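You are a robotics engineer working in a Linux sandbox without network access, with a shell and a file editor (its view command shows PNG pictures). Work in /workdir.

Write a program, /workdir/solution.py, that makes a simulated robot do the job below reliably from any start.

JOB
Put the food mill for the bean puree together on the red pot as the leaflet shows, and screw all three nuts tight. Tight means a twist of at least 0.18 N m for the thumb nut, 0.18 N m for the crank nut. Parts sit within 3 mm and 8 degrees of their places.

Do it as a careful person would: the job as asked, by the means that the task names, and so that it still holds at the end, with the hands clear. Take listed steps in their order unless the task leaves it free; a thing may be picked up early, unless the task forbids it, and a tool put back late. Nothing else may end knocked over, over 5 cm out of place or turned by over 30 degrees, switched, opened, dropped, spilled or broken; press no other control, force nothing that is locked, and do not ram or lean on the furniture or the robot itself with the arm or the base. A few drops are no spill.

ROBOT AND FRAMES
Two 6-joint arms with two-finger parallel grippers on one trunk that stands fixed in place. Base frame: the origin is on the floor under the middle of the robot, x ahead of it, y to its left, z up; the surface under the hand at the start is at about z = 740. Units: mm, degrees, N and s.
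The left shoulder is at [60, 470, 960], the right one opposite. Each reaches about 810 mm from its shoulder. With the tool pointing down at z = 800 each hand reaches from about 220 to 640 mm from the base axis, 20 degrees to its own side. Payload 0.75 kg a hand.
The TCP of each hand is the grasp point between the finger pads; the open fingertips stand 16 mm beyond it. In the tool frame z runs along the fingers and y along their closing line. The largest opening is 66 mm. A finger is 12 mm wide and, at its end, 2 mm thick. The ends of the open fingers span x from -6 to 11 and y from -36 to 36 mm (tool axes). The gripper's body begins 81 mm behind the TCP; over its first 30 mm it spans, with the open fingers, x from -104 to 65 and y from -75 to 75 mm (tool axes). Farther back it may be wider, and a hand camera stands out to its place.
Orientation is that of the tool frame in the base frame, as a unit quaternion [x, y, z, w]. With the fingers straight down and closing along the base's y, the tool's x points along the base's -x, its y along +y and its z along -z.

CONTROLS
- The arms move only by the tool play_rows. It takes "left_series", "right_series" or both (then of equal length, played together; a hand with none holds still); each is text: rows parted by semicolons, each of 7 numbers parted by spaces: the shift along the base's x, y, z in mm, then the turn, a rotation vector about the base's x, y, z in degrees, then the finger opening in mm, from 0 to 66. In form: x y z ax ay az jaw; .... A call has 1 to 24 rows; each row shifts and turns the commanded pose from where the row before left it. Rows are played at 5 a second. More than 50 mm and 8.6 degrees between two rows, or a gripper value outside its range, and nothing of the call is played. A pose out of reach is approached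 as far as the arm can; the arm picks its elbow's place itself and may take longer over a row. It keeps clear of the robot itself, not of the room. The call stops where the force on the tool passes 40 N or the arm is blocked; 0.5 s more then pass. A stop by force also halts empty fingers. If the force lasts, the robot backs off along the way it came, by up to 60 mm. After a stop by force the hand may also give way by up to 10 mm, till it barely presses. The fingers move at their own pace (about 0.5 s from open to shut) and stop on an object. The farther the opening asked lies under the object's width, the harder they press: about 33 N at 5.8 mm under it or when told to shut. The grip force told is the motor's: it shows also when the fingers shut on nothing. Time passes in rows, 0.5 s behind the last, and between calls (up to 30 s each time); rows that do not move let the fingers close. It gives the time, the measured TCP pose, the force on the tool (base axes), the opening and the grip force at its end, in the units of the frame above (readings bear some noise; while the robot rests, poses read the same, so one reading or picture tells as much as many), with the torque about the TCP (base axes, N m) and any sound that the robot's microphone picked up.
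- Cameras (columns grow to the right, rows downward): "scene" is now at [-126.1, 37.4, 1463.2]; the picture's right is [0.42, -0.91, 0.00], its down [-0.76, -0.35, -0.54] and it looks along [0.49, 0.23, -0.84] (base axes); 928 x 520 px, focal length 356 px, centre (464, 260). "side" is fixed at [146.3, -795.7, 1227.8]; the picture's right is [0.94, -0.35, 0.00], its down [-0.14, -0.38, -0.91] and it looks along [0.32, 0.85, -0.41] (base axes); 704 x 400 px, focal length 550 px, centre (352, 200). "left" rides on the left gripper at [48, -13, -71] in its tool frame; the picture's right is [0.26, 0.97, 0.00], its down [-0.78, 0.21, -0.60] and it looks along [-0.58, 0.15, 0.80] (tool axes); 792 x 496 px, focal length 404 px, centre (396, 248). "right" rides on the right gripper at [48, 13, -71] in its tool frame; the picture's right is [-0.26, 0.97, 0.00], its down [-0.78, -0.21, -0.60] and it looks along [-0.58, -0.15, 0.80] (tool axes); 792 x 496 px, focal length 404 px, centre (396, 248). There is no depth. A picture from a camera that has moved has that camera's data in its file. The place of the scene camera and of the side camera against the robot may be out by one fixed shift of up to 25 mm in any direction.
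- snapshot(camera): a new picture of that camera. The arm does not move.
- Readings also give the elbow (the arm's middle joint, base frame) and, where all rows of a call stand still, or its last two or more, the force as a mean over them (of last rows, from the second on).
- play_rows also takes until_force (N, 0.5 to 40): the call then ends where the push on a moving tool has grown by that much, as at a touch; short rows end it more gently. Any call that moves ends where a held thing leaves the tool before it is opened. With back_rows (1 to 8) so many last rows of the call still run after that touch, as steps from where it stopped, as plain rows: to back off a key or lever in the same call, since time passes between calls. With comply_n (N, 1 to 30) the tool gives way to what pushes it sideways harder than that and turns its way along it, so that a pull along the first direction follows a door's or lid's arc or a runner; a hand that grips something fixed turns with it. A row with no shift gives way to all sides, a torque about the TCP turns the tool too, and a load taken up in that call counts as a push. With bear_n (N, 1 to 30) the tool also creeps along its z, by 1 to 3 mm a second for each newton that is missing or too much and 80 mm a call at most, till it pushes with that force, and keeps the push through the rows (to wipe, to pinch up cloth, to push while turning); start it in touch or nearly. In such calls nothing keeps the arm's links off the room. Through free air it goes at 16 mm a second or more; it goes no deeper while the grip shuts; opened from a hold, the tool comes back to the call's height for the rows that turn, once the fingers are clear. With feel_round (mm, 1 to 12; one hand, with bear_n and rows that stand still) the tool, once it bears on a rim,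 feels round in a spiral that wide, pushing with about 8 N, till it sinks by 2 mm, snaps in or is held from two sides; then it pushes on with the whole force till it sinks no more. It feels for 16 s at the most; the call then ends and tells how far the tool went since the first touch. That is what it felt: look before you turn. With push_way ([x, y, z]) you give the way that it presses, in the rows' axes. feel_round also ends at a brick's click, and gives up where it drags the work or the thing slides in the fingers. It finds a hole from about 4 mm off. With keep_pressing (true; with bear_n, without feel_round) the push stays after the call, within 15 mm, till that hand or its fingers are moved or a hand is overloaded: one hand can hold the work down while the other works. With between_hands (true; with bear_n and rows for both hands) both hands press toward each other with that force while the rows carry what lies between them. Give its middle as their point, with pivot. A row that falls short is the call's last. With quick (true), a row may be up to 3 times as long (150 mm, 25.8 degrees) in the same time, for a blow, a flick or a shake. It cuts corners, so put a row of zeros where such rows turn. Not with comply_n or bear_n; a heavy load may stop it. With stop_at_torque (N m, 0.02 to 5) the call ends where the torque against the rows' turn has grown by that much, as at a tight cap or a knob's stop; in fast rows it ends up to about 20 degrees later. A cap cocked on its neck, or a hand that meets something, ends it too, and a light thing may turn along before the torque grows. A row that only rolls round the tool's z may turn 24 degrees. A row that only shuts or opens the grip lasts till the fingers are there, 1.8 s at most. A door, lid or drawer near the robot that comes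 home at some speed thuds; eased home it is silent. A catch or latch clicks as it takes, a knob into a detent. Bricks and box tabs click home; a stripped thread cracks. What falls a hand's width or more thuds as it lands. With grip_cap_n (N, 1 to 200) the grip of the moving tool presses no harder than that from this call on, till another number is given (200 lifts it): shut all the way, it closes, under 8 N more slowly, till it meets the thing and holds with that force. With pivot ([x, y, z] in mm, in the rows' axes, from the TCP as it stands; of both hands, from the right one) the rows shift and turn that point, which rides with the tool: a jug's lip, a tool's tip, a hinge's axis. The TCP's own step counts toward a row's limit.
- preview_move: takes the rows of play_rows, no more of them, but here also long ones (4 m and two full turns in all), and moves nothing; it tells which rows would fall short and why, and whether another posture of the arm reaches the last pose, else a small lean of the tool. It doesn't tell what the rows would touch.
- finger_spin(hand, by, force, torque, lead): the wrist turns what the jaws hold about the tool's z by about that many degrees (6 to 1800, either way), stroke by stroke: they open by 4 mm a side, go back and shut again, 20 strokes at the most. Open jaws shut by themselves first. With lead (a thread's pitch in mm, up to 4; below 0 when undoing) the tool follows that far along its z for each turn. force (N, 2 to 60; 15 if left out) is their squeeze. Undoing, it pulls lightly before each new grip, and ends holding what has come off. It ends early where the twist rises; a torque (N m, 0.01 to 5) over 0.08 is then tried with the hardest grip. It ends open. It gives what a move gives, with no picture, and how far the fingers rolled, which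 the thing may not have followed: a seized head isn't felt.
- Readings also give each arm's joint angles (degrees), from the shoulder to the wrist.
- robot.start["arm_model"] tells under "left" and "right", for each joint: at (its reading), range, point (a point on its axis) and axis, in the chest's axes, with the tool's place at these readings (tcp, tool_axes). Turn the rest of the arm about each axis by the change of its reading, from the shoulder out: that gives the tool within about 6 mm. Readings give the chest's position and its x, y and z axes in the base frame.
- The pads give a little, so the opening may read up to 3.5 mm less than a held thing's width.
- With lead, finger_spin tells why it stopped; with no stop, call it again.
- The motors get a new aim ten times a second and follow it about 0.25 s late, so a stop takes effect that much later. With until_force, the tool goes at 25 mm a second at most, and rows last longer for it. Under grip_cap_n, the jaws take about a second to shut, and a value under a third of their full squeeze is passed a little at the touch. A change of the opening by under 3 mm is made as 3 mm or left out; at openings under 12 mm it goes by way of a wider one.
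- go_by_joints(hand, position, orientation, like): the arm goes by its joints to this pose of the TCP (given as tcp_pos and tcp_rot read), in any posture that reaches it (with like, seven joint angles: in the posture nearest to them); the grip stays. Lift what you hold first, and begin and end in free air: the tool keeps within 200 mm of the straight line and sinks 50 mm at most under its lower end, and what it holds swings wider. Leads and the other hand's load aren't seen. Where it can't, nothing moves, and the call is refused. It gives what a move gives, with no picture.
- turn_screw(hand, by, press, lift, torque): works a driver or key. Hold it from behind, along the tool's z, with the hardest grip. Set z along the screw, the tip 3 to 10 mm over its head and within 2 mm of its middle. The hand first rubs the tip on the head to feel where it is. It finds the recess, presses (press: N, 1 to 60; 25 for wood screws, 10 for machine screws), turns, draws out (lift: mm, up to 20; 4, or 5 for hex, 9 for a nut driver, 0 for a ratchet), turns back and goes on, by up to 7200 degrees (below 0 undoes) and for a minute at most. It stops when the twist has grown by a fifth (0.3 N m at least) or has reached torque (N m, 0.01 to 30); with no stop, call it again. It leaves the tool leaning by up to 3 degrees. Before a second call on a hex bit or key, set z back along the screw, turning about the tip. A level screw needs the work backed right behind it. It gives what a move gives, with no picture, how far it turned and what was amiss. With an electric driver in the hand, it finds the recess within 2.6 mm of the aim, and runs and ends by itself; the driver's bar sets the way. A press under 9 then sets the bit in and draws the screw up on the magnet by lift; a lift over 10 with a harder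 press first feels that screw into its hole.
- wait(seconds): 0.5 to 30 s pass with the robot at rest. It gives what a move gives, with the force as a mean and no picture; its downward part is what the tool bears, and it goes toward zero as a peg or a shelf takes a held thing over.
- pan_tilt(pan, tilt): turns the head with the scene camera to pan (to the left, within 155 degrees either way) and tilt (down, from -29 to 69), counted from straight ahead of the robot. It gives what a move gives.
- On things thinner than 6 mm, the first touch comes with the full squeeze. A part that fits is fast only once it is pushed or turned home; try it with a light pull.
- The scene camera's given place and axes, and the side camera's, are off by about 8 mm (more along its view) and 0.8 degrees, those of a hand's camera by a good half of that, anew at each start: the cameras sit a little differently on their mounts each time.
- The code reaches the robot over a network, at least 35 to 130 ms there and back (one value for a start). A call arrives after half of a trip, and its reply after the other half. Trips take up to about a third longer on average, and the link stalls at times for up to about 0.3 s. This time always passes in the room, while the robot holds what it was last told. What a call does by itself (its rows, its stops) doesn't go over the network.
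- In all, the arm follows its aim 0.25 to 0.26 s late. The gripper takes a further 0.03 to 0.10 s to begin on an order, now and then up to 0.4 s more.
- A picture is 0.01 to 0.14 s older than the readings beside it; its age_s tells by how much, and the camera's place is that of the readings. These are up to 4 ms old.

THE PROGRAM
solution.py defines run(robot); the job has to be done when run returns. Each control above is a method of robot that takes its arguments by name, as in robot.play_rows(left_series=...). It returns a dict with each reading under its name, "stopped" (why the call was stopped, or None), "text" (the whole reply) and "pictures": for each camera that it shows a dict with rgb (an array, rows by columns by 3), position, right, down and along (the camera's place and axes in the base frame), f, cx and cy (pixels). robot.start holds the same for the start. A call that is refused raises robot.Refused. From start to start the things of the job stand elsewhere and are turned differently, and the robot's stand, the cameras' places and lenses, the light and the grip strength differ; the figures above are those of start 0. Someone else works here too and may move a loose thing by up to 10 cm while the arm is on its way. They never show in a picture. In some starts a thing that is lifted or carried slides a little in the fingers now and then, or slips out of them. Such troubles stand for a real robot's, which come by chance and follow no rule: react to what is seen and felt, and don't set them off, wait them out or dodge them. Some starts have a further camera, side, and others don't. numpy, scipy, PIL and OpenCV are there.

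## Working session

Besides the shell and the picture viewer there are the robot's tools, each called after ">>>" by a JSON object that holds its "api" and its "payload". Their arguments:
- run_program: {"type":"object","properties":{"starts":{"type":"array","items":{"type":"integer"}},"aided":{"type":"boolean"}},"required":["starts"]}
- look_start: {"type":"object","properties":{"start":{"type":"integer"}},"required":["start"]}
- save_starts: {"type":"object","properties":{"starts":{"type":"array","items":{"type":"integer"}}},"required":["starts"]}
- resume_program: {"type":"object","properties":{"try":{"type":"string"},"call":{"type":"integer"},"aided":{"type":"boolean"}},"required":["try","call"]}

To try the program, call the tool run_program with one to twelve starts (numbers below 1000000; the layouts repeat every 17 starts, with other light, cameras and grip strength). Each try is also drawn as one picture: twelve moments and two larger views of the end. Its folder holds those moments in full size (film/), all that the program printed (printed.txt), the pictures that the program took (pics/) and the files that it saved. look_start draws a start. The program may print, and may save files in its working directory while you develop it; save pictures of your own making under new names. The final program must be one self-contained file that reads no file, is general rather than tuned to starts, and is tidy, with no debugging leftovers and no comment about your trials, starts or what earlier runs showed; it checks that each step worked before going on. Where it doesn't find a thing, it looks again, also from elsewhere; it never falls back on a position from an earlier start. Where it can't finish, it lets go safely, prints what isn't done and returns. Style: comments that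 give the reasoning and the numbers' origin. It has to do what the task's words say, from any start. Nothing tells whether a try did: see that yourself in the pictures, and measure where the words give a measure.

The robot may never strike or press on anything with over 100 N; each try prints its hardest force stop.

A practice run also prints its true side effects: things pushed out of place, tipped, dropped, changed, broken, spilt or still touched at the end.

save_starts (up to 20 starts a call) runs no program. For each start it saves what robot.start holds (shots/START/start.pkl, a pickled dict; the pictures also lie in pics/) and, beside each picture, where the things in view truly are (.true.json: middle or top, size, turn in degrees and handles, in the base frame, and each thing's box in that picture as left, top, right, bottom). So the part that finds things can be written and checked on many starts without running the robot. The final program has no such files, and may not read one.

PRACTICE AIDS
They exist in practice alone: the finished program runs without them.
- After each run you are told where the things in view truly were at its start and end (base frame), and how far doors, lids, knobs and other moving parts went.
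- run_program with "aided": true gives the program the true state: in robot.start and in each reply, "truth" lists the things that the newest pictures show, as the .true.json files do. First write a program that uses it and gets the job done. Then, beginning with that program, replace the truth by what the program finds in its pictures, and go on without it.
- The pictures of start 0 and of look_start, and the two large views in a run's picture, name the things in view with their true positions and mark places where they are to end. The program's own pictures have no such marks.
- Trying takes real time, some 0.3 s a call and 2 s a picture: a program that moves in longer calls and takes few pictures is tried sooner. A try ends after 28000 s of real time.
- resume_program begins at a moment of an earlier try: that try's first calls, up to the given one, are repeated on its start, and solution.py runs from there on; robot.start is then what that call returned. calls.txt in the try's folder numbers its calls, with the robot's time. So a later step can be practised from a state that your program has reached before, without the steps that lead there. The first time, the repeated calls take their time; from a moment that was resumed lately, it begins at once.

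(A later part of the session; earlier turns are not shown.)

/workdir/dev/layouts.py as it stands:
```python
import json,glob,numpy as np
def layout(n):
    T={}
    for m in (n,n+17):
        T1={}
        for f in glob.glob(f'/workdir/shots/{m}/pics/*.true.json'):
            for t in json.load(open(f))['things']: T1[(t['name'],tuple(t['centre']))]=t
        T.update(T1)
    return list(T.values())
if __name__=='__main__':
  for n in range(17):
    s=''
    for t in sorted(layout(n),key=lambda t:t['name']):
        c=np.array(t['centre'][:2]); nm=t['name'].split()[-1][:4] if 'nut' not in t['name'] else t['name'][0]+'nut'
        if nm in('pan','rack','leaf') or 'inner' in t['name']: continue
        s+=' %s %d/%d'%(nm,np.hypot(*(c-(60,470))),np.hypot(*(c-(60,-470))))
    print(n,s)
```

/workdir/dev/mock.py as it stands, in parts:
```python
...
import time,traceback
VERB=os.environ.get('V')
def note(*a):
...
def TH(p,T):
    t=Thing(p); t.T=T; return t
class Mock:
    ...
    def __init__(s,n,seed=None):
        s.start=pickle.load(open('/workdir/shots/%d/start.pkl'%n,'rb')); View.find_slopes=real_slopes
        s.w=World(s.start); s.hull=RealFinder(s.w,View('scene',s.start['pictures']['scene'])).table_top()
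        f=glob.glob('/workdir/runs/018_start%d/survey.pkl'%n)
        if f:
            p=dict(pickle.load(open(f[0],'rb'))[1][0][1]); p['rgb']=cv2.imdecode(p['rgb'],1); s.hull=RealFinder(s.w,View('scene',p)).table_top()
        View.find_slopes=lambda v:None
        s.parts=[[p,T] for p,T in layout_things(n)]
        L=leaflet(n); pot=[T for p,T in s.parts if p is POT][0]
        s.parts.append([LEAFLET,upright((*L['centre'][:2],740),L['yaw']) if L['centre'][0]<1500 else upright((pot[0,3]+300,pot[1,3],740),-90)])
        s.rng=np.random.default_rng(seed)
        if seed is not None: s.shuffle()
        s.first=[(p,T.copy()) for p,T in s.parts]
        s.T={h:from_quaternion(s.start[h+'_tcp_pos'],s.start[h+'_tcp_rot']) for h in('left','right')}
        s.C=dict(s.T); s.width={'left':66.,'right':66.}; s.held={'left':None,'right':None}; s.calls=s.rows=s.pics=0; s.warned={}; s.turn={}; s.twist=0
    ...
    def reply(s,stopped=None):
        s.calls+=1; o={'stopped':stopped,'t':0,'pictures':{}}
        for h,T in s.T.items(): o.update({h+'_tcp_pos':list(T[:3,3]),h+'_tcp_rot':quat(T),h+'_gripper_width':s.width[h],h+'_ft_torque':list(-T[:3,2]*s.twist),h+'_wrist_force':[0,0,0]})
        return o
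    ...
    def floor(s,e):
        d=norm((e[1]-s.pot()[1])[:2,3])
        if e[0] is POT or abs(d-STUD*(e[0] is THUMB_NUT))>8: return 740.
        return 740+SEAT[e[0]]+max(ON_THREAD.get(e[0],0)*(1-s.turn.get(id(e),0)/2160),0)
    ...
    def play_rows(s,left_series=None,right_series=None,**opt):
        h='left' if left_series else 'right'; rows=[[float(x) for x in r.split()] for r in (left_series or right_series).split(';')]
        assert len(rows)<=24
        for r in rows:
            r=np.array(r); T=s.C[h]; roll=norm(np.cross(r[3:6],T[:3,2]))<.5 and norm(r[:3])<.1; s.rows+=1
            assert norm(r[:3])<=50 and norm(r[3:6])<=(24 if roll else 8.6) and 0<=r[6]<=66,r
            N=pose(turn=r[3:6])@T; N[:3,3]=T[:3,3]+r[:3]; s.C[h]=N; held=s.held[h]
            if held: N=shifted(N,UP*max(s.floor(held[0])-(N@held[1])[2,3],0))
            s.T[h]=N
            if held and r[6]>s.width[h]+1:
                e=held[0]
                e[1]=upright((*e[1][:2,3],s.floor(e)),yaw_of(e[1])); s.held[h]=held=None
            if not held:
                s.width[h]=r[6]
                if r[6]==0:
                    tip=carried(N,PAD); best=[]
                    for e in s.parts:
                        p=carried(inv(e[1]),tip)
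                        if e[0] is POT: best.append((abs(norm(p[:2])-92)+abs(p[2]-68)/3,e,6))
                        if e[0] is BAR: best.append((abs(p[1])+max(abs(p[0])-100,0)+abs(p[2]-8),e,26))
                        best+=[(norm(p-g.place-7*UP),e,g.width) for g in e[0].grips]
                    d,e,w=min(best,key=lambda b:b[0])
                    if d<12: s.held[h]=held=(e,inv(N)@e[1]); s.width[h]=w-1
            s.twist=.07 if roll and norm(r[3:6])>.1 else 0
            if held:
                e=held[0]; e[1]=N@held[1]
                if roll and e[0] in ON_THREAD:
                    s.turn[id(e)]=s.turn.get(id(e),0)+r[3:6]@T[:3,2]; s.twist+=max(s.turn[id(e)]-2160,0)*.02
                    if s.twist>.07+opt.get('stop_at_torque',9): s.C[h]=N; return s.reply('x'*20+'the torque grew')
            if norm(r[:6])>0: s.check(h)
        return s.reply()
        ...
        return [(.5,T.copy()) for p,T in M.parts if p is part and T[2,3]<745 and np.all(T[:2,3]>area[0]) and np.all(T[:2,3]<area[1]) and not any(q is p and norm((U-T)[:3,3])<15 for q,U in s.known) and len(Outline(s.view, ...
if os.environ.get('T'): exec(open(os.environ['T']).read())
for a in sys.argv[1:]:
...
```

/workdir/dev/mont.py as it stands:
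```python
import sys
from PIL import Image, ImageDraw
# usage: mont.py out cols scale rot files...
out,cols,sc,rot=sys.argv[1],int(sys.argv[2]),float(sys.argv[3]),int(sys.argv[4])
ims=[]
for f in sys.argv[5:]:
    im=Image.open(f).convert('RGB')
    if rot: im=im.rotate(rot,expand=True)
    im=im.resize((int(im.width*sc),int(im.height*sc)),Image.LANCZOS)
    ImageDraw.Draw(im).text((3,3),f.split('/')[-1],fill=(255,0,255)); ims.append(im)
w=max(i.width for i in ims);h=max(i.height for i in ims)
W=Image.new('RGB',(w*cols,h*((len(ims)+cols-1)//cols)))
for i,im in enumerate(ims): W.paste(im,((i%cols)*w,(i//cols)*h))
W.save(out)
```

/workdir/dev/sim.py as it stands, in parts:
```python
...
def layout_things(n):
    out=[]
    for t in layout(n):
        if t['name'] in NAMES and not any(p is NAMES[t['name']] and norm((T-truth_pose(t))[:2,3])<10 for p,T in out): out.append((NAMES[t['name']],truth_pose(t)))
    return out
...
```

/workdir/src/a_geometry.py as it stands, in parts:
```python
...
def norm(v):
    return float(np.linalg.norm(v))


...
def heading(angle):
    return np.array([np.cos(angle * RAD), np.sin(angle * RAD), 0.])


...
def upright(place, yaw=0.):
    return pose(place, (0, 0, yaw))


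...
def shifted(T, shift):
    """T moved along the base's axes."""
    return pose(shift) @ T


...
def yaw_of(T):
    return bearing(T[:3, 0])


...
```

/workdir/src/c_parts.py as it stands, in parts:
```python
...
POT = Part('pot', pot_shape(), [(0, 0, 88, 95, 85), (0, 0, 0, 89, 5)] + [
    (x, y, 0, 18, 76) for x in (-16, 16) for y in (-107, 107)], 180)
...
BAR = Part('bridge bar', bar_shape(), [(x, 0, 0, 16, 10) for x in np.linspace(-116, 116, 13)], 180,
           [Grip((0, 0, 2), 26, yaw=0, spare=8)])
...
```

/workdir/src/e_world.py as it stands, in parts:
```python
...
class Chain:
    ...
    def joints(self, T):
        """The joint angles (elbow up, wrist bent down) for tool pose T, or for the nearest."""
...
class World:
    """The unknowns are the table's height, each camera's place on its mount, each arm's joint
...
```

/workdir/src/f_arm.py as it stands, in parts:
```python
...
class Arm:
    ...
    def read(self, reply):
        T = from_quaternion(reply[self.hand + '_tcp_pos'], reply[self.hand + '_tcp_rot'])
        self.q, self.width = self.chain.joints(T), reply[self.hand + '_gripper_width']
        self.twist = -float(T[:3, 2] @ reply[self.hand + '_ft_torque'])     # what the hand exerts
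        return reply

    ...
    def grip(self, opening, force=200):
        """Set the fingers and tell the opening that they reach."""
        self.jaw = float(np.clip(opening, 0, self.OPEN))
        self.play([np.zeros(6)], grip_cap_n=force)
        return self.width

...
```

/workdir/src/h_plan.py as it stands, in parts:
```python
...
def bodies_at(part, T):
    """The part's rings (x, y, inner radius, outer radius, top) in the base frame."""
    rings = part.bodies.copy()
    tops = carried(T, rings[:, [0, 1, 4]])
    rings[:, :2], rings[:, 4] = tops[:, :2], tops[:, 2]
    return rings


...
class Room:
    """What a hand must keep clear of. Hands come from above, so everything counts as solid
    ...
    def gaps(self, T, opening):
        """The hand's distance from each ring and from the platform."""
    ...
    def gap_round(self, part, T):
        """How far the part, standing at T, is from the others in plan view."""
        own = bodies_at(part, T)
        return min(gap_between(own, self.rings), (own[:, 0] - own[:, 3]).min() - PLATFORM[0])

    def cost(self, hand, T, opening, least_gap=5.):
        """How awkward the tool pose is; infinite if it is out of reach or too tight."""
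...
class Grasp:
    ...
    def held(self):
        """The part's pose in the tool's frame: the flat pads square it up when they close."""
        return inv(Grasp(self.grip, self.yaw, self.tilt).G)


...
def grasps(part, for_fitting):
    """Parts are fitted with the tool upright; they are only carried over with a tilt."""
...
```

```bash
cd /workdir && python - <<'EOF'
p='/workdir/dev/mock.py'; s=open(p).read()
s=s.replace("if os.environ.get('T'):","best_yaw=lambda view,part,T,others:T\nif os.environ.get('T'):")
# chance events: EV=probability per carrying row / per swing
s=s.replace("""            s.T[h]=N
""","""            s.T[h]=N
            if held and held[0][0] is not POT and not roll and s.ev.random()<PSLIP and (N@held[1])[2,3]>s.floor(held[0])+8:
                e=held[0]; e[1]=upright((*e[1][:2,3],s.floor(e)),yaw_of(e[1])); LOG.append('EVENT slip %s at %s'%(e[0].name,e[1][:3,3].round()))
                if s.floor(e)==740:
                    for _ in range(99):
                        if Room(s.w,[TH(p,t) for p,t in s.parts if t is not e[1]]).gap_round(e[0],e[1])>3: break
                        e[1]=shifted(e[1],np.r_[s.ev.normal(0,15,2),0])
                s.held[h]=None; s.width[h]=0.3; s.C[h]=N; return s.reply('x'*20+'the held thing left')
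            if not held and not roll and norm(r[:3])>25 and s.ev.random()<PMOVE:
                e=s.parts[s.ev.integers(len(s.parts)-1)]
                if e[1][2,3]<741 and not(e[0] is POT and any(T[2,3]>745 for p,T in s.parts)):
                    for _ in range(50):
                        T=shifted(e[1],heading(s.ev.uniform(0,360))*s.ev.uniform(30,100)); B=bodies_at(e[0],T)
                        if Room(s.w,[TH(p,t) for p,t in s.parts if t is not e[1]]).gap_round(e[0],T)>15 and all(cv2.pointPolygonTest(s.hull,tuple(b[:2]),True)>min(b[3],60) for b in B):
                            LOG.append('EVENT move %s by %s'%(e[0].name,(T-e[1])[:2,3].round())); e[1]=T; break
""")
s=s.replace("        s.rng=np.random.default_rng(seed)\n","        s.rng=np.random.default_rng(seed); s.ev=np.random.default_rng(n+100*(seed or 0))\n")
s=s.replace("VERB=os.environ.get('V')","VERB=os.environ.get('V'); PSLIP=float(os.environ.get('SLIP',0)); PMOVE=float(os.environ.get('MOVE',0))")
open(p,'w').write(s)
EOF
timeout 560 python dev/mock.py 3 0 2>&1 | cut -c1-200
```

```text
The mill is together and tight.
=== 3 calls 627 rows 3935 pics 165 cpu 40
site pot at [519. 189.] -84.0 to [472. 192.] -114.0 []
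site pot at [472. 192.] -114.0 to [472. 192.] -114.0 []
plan mill bowl ('left', 270, 0, 0, False)
plan sieve disc ('right', 210, 20, 0, array([324.,  24.]))
plan sieve disc ('left', 345, 0, 0, False)
plan paddle ('right', 165, 28, 0, array([324.,  24.]))
plan paddle ('left', 60, 0, 0, False)
plan spacer bush ('right', 30, 0, 0, array([296.,  10.]))
plan spacer bush ('left', 240, 0, 0, False)
plan bridge bar ('left', 180, 0, 0, False)
plan thumb nut ('left', 300, 20, 0, array([576., 430.]))
plan thumb nut ('left', 300, 0, 0, False)
plan thumb nut ('right', 120, 0, 0, array([296.,  10.]))
plan thumb nut ('left', 300, 0, 0, False)
plan crank ('left', 180, 0, -8, False)
fork 23.5 [444.1 128.2 891.5] [ 0.2  0.9 -0.3]
plan crank nut ('left', 135, 20, 0, array([576., 430.]))
plan crank nut ('left', 135, 0, 0, False)
   !! hands close 2.3 (call 603)
   !! right hand near crank 1.3 (call 617)
Trouble with the bridge bar: the bridge bar could not be taken up.
Trouble with the bridge bar: the bridge bar could not be taken up.
Trouble with the bridge bar: the bridge bar could not be taken up.
Trouble with the bridge bar: the bridge bar could not be taken up.
Trouble with the bridge bar: the bridge bar could not be taken up.
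Trouble with the bridge bar: the bridge bar could not be taken up.
Not done: bridge bar, thumb nut, thumb nut, crank, crank nut.
=== 0 calls 1456 rows 8623 pics 435 cpu 147
site pot at [450. 134.] -87.0 to [448. 180.] -102.0 []
site pot at [448. 180.] -102.0 to [448. 180.] -102.0 []
plan mill bowl ('left', 90, 0, 0, False)
blocker crank nut
plan crank nut ('right', 75, 0, 0, array([282.,  -4.]))
plan sieve disc ('right', 315, 20, 0, array([478., -60.]))
plan sieve disc ('left', 210, 28, 0, array([492., 444.]))
plan sieve disc ('left', 270, 0, 0, False)
plan paddle ('left', 300, 20, 0, array([492., 444.]))
plan paddle ('left', 0, 0, 0, False)
plan spacer bush ('left', 45, 0, 0, False)
blocker thumb nut
plan thumb nut ('left', 315, -28, 0, array([436., 430.]))
blocker thumb nut
plan thumb nut ('left', 315, 0, 0, array([436., 430.]))
blocker thumb nut
plan thumb nut ('left', 315, 0, 0, array([436., 430.]))
blocker thumb nut
plan thumb nut ('left', 315, 0, 0, array([436., 430.]))
blocker thumb nut
plan thumb nut ('left', 315, 0, 0, array([436., 430.]))
blocker thumb nut
plan thumb nut ('left', 315, 0, 0, array([436., 430.]))
blocker thumb nut
plan thumb nut ('left', 315, 0, 0, array([436., 430.]))
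blocker thumb nut
plan thumb nut ('left', 315, 0, 0, array([436., 430.]))
blocker thumb nut
plan thumb nut ('left', 315, 0, 0, array([436., 430.]))
blocker thumb nut
plan thumb nut ('left', 315, 0, 0, array([436., 430.]))
TROUBLE the bridge bar could not be taken up
blocker thumb nut
plan thumb nut ('left', 315, 0, 0, array([436., 430.]))
blocker thumb nut
plan thumb nut ('left', 315, 0, 0, array([436., 430.]))
blocker thumb nut
plan thumb nut ('left', 315, 0, 0, array([436., 430.]))
blocker thumb nut
plan thumb nut ('left', 315, 0, 0, array([436., 430.]))
blocker thumb nut
plan thumb nut ('left', 315, 0, 0, array([436., 430.]))
blocker thumb nut
plan thumb nut ('left', 315, 0, 0, array([436., 430.]))
blocker thumb nut
plan thumb nut ('left', 315, 0, 0, array([436., 430.]))
blocker thumb nut
plan thumb nut ('left', 315, 0, 0, array([436., 430.]))
blocker thumb nut
plan thumb nut ('left', 315, 0, 0, array([436., 430.]))
blocker thumb nut
plan thumb nut ('left', 315, 0, 0, array([436., 430.]))
TROUBLE the bridge bar could not be taken up
blocker thumb nut
plan thumb nut ('left', 315, 0, 0, array([436., 430.]))
blocker thumb nut
plan thumb nut ('left', 315, 0, 0, array([436., 430.]))
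blocker thumb nut
plan thumb nut ('left', 315, 0, 0, array([436., 430.]))
blocker thumb nut
plan thumb nut ('left', 315, 0, 0, array([436., 430.]))
blocker thumb nut
plan thumb nut ('left', 315, 0, 0, array([436., 430.]))
blocker thumb nut
plan thumb nut ('left', 315, 0, 0, array([436., 430.]))
blocker thumb nut
plan thumb nut ('left', 315, 0, 0, array([436., 430.]))
blocker thumb nut
plan thumb nut ('left', 315, 0, 0, array([436., 430.]))
blocker thumb nut
plan thumb nut ('left', 315, 0, 0, array([436., 430.]))
blocker thumb nut
plan thumb nut ('left', 315, 0, 0, array([436., 430.]))
TROUBLE the bridge bar could not be taken up
blocker thumb nut
plan thumb nut ('left', 315, 0, 0, array([436., 430.]))
blocker thumb nut
plan thumb nut ('left', 315, 0, 0, array([436., 430.]))
blocker thumb nut
plan thumb nut ('left', 315, 0, 0, array([436., 430.]))
blocker thumb nut
plan thumb nut ('left', 315, 0, 0, array([436., 430.]))
blocker thumb nut
plan thumb nut ('left', 315, 0, 0, array([436., 430.]))
blocker thumb nut
plan thumb nut ('left', 315, 0, 0, array([436., 430.]))
blocker thumb nut
plan thumb nut ('left', 315, 0, 0, array([436., 430.]))
blocker thumb nut
plan thumb nut ('left', 315, 0, 0, array([436., 430.]))
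blocker thumb nut
plan thumb nut ('left', 315, 0, 0, array([436., 430.]))
blocker thumb nut
plan thumb nut ('left', 315, 0, 0, array([436., 430.]))
TROUBLE the bridge bar could not be taken up
blocker thumb nut
plan thumb nut ('left', 315, 0, 0, array([436., 430.]))
blocker thumb nut
plan thumb nut ('left', 315, 0, 0, array([436., 430.]))
blocker thumb nut
plan thumb nut ('left', 315, 0, 0, array([436., 430.]))
blocker thumb nut
plan thumb nut ('left', 315, 0, 0, array([436., 430.]))
blocker thumb nut
plan thumb nut ('left', 315, 0, 0, array([436., 430.]))
blocker thumb nut
plan thumb nut ('left', 315, 0, 0, array([436., 430.]))
blocker thumb nut
plan thumb nut ('left', 315, 0, 0, array([436., 430.]))
blocker thumb nut
plan thumb nut ('left', 315, 0, 0, array([436., 430.]))
blocker thumb nut
plan thumb nut ('left', 315, 0, 0, array([436., 430.]))
blocker thumb nut
plan thumb nut ('left', 315, 0, 0, array([436., 430.]))
TROUBLE the bridge bar could not be taken up
blocker thumb nut
plan thumb nut ('left', 315, 0, 0, array([436., 430.]))
blocker thumb nut
plan thumb nut ('left', 315, 0, 0, array([436., 430.]))
blocker thumb nut
plan thumb nut ('left', 315, 0, 0, array([436., 430.]))
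blocker thumb nut
plan thumb nut ('left', 315, 0, 0, array([436., 430.]))
blocker thumb nut
plan thumb nut ('left', 315, 0, 0, array([436., 430.]))
blocker thumb nut
plan thumb nut ('left', 315, 0, 0, array([436., 430.]))
blocker thumb nut
plan thumb nut ('left', 315, 0, 0, array([436., 430.]))
blocker thumb nut
plan thumb nut ('left', 315, 0, 0, array([436., 430.]))
blocker thumb nut
plan thumb nut ('left', 315, 0, 0, array([436., 430.]))
blocker thumb nut
plan thumb nut ('left', 315, 0, 0, array([436., 430.]))
TROUBLE the bridge bar could not be taken up
```

```bash
cd /workdir && cat > /tmp/dbg.py <<'EOF'
exec(open('/workdir/dev/sim.py').read())
s=pickle.load(open('/workdir/shots/0/start.pkl','rb')); w=World(s)
c=w.chains['left']; print(c.limits,c.upper,c.fore,c.hand,c.crook)
for n in range(17):
    T=[T for p,T in layout_things(n) if p is BAR][0]
    room=Room(w,[])
    out=[]
    for g in grasps(BAR,True):
        G=T@g.G; out.append((g.yaw,g.lean,round(room.cost('left',G,g.grip.opening),1),room.gaps(G,g.grip.opening).round().tolist(),c.joints(G).round().tolist()))
    print(n,T[:2,3],round(yaw_of(T)),min(out,key=lambda o:o[2]))
    if n==0: print(*out,sep='\n')
EOF
python /tmp/dbg.py
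```

```text
[[-175.  175.]
 [-104.   70.]
 [   2.  178.]
 [-175.  175.]
 [-105.  126.]
 [-175.  175.]] 305.87690334512024 300.0614270445303 199.74936795895 11.221142549022254
0 [231. 336.] -96 (0, 0, inf, [46.0, 0.0], [38.0, 12.0, 149.0, 0.0, 19.0, -58.0])
(0, 0, inf, [46.0, 0.0], [38.0, 12.0, 149.0, 0.0, 19.0, -58.0])
(0, 8, inf, [35.0, 0.0], [43.0, 9.0, 154.0, -25.0, 11.0, -29.0])
(0, -8, inf, [58.0, 0.0], [35.0, 14.0, 144.0, 8.0, 29.0, -68.0])
(180, 0, inf, [35.0, 0.0], [38.0, 12.0, 149.0, -0.0, 19.0, 122.0])
(180, 8, inf, [48.0, 0.0], [34.0, 14.0, 144.0, 8.0, 29.0, 111.0])
(180, -8, inf, [23.0, 0.0], [42.0, 9.0, 154.0, -25.0, 11.0, 151.0])
1 [298. 515.] 57 (0, 8, np.float64(1.7), [79.0, 30.0], [-7.0, 16.0, 139.0, -10.0, 31.0, 59.0])
2 [392. 315.] -93 (0, 0, np.float64(1.7), [126.0], [25.0, 27.0, 117.0, 0.0, 36.0, -68.0])
3 [333. 455.] 89 (180, 0, np.float64(2.2), [123.0, 70.0], [3.0, 17.0, 138.0, 0.0, 25.0, -88.0])
4 [390. 415.] -54 (0, 0, np.float64(1.1), [106.0], [10.0, 24.0, 124.0, 0.0, 32.0, -44.0])
5 [371. 286.] -96 (0, 0, np.float64(1.6), [99.0], [31.0, 27.0, 118.0, 0.0, 36.0, -65.0])
6 [345. 366.] 89 (180, 0, np.float64(1.8), [140.0, 82.0], [20.0, 20.0, 131.0, 0.0, 29.0, -71.0])
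7 [268. 360.] 113 (180, -8, np.float64(4.9), [72.0, 16.0], [23.0, 15.0, 141.0, 12.0, 30.0, -54.0])
8 [422. 334.] -94 (0, 0, np.float64(1.8), [154.0], [21.0, 29.0, 112.0, 0.0, 39.0, -73.0])
9 [271. 548.] 100 (180, -8, np.float64(3.0), [85.0, 21.0], [-19.0, 15.0, 142.0, -2.0, 31.0, -97.0])
10 [327. 400.] 81 (180, 0, np.float64(2.1), [125.0, 51.0], [15.0, 17.0, 137.0, 0.0, 26.0, -84.0])
11 [332. 397.] 84 (180, 0, np.float64(2.0), [128.0, 60.0], [15.0, 18.0, 136.0, 0.0, 26.0, -81.0])
12 [313. 445.] -91 (0, -8, np.float64(2.2), [117.0, 65.0], [5.0, 18.0, 135.0, 1.0, 35.0, -86.0])
13 [340. 543.] -99 (180, 0, np.float64(1.7), [122.0, 70.0], [-15.0, 19.0, 134.0, -0.0, 27.0, 66.0])
14 [316. 405.] -91 (0, -8, np.float64(2.1), [120.0, 68.0], [13.0, 19.0, 133.0, 3.0, 36.0, -80.0])
15 [311. 361.] -89 (0, 0, np.float64(1.6), [106.0, 49.0], [24.0, 17.0, 137.0, 0.0, 25.0, -65.0])
16 [438. 405.] -169 (180, 0, np.float64(0.5), [175.0], [10.0, 29.0, 112.0, -0.0, 38.0, 21.0])
```

```bash
cd /workdir && cat dev/t_prev.py; python dev/mont.py /tmp/a.png 2 1 0 start0/pics/000_scene.png shots/0/pics/*side.png shots/0/pics/*left.png shots/0/pics/*right.png; ls shots/0/pics
```

```text
def run(robot):
    W=World(robot.start); a=Arm(robot,W,'left'); DOWN=pose(turn=(0,180,0))
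    for yaw in (90,-90,0):
      a.swing(upright((260,300,920),yaw)@DOWN); p=a.chain.tool(a.aim)[:3,3]
      for x,z,j in ((260,758,66),(240,758,66),(224,758,66),(224,758,36),(205,758,36),(150,858,36),(150,835,36)):
        o=robot.preview_move(left_series='%.1f 0 0 0 0 0 %d;0 0 %.1f 0 0 0 %d'%(x-p[0],j,z-p[2],j)); print(yaw,x,z,j,o['text'][:230].replace('\n',' '))
000_left.json
000_left.png
000_left.true.json
000_right.json
000_right.png
000_right.true.json
000_scene.json
000_scene.png
000_scene.true.json
000_side.json
000_side.png
000_side.true.json
```

View /tmp/a.png

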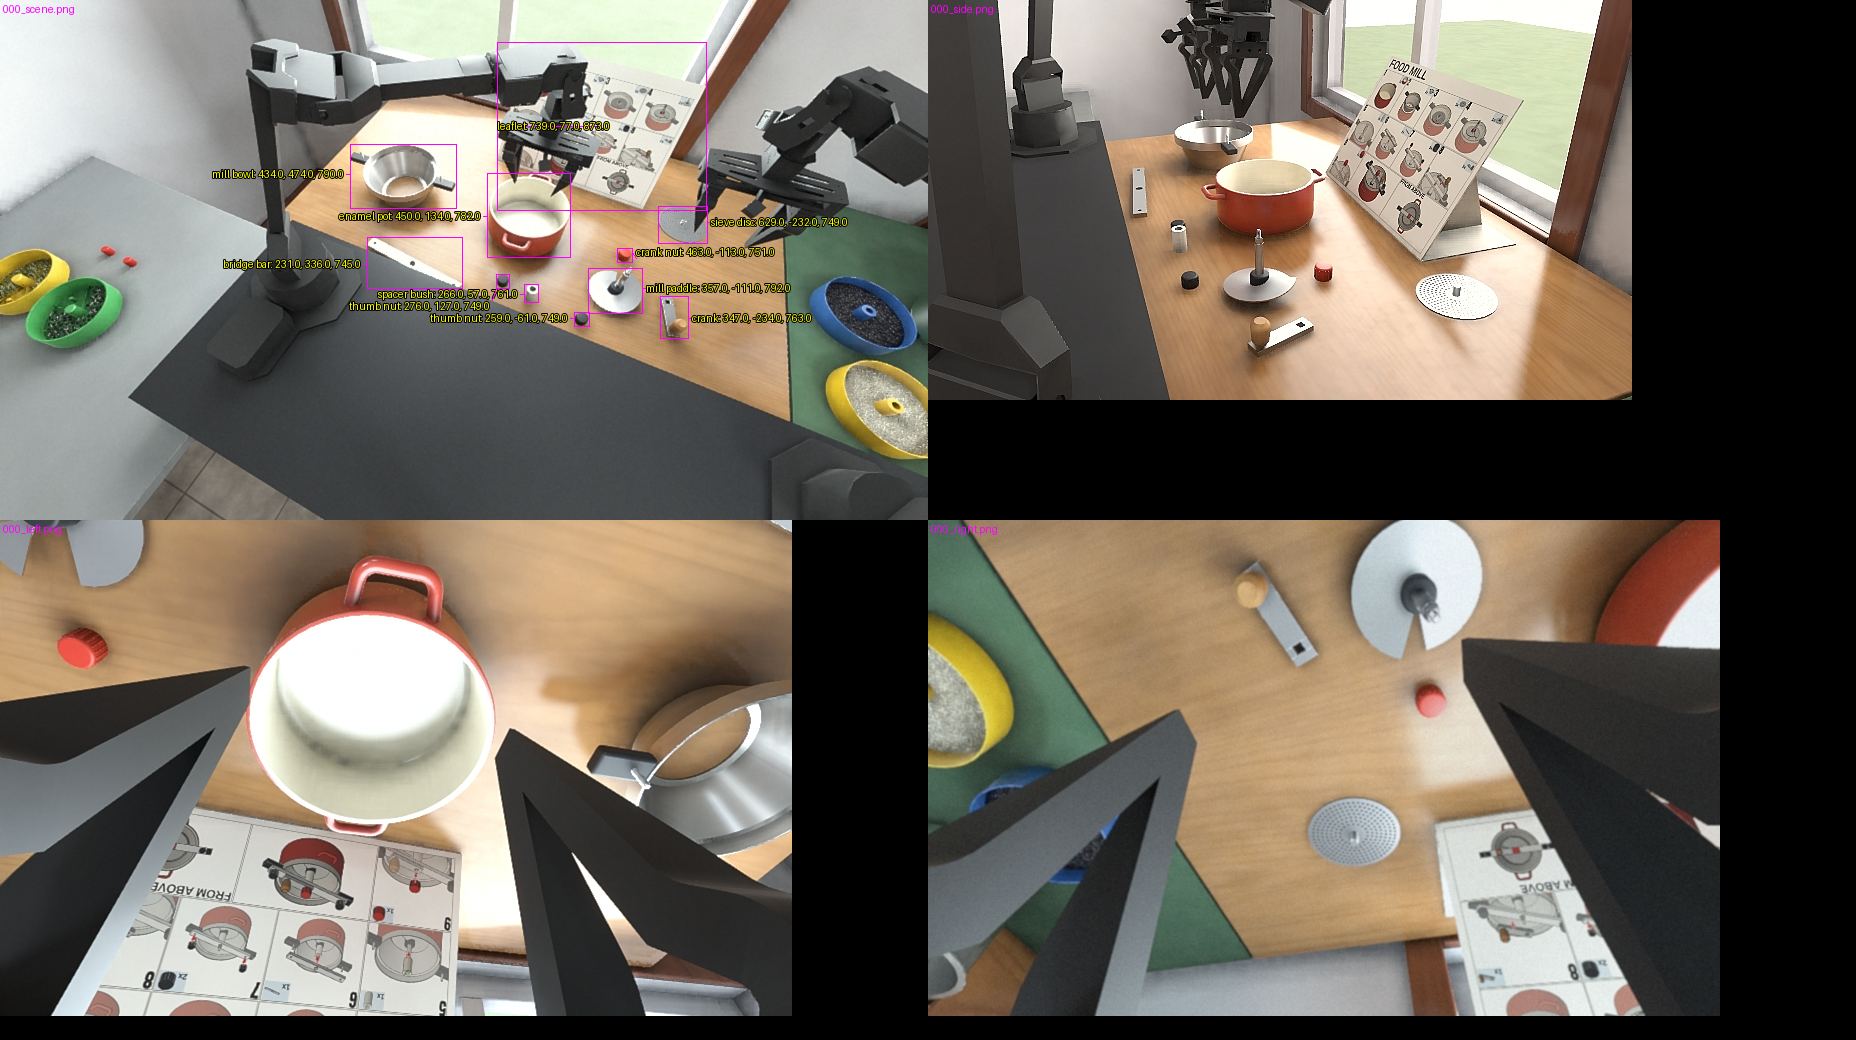

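```bash
cd /workdir && grep -l "758" runs/*/printed.txt | head; for f in $(grep -l " 758 " runs/*/printed.txt | head -2); do echo $f; cut -c1-260 $f | head -24; done
```

```text
runs/010_start9/printed.txt
runs/010_start9/printed.txt
90 260 758 66 every row is in reach
90 240 758 66 left hand would fall short: row 2 (row 2: the arm would meet the robot's body; short by 9.0 mm and 0.0 degrees; no clear posture reaches the last pose from here; it does with the tool turned by [-11.0, 11.0, 0.0] degrees about the
90 224 758 66 left hand would fall short: row 2 (row 2: the arm would meet the robot's body; short by 70.0 mm and 0.0 degrees; no clear posture reaches the last pose from here; it does with the tool turned by [-21.0, 21.0, -1.0] degrees about t
90 224 758 36 left hand would fall short: row 2 (row 2: the arm would meet the robot's body; short by 70.0 mm and 0.0 degrees; no clear posture reaches the last pose from here; it does with the tool turned by [-21.0, 21.0, -1.0] degrees about t
90 205 758 36 left hand would fall short: row 2 (row 2: the arm would meet the robot's body; short by 97.0 mm and 0.0 degrees; no clear posture reaches the last pose from here)
90 150 858 36 every row is in reach
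90 150 835 36 left hand would fall short: row 2 (row 2: the arm would meet the robot's body; short by 20.0 mm and 0.0 degrees; no clear posture reaches the last pose from here)
-90 260 758 66 every row is in reach
-90 240 758 66 left hand would fall short: row 2 (row 2: the arm would meet the robot's body; short by 13.0 mm and 0.0 degrees; no clear posture reaches the last pose from here; it does with the tool turned by [0.0, 15.0, 0.0] degrees about the 
-90 224 758 66 left hand would fall short: row 2 (row 2: the arm would meet the robot's body; short by 73.0 mm and 0.0 degrees; no clear posture reaches the last pose from here; it does with the tool turned by [0.0, 30.0, -1.0] degrees about the
-90 224 758 36 left hand would fall short: row 2 (row 2: the arm would meet the robot's body; short by 73.0 mm and 0.0 degrees; no clear posture reaches the last pose from here; it does with the tool turned by [0.0, 30.0, -1.0] degrees about the
-90 205 758 36 left hand would fall short: row 2 (row 2: the arm would meet the robot's body; short by 99.0 mm and 0.0 degrees; no clear posture reaches the last pose from here)
-90 150 858 36 every row is in reach
-90 150 835 36 left hand would fall short: row 2 (row 2: the arm would meet the robot's body; short by 23.0 mm and 0.0 degrees; no clear posture reaches the last pose from here)
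0 260 758 66 every row is in reach
0 240 758 66 every row is in reach
0 224 758 66 left hand would fall short: row 2 (row 2: the arm would meet the robot's body; short by 10.0 mm and 0.0 degrees; no clear posture reaches the last pose from here; it does with the tool turned by [-11.0, 11.0, 0.0] degrees about th
0 224 758 36 left hand would fall short: row 2 (row 2: the arm would meet the robot's body; short by 10.0 mm and 0.0 degrees; no clear posture reaches the last pose from here; it does with the tool turned by [-11.0, 11.0, 0.0] degrees about th
0 205 758 36 left hand would fall short: row 2 (row 2: the arm would meet the robot's body; short by 33.0 mm and 0.0 degrees; no clear posture reaches the last pose from here; it does with the tool turned by [-11.0, 11.0, 0.0] degrees about th
0 150 858 36 every row is in reach
0 150 835 36 left hand would fall short: row 2 (row 2: the arm would meet the robot's body; short by 20.0 mm and 0.0 degrees; no clear posture reaches the last pose from here)
```

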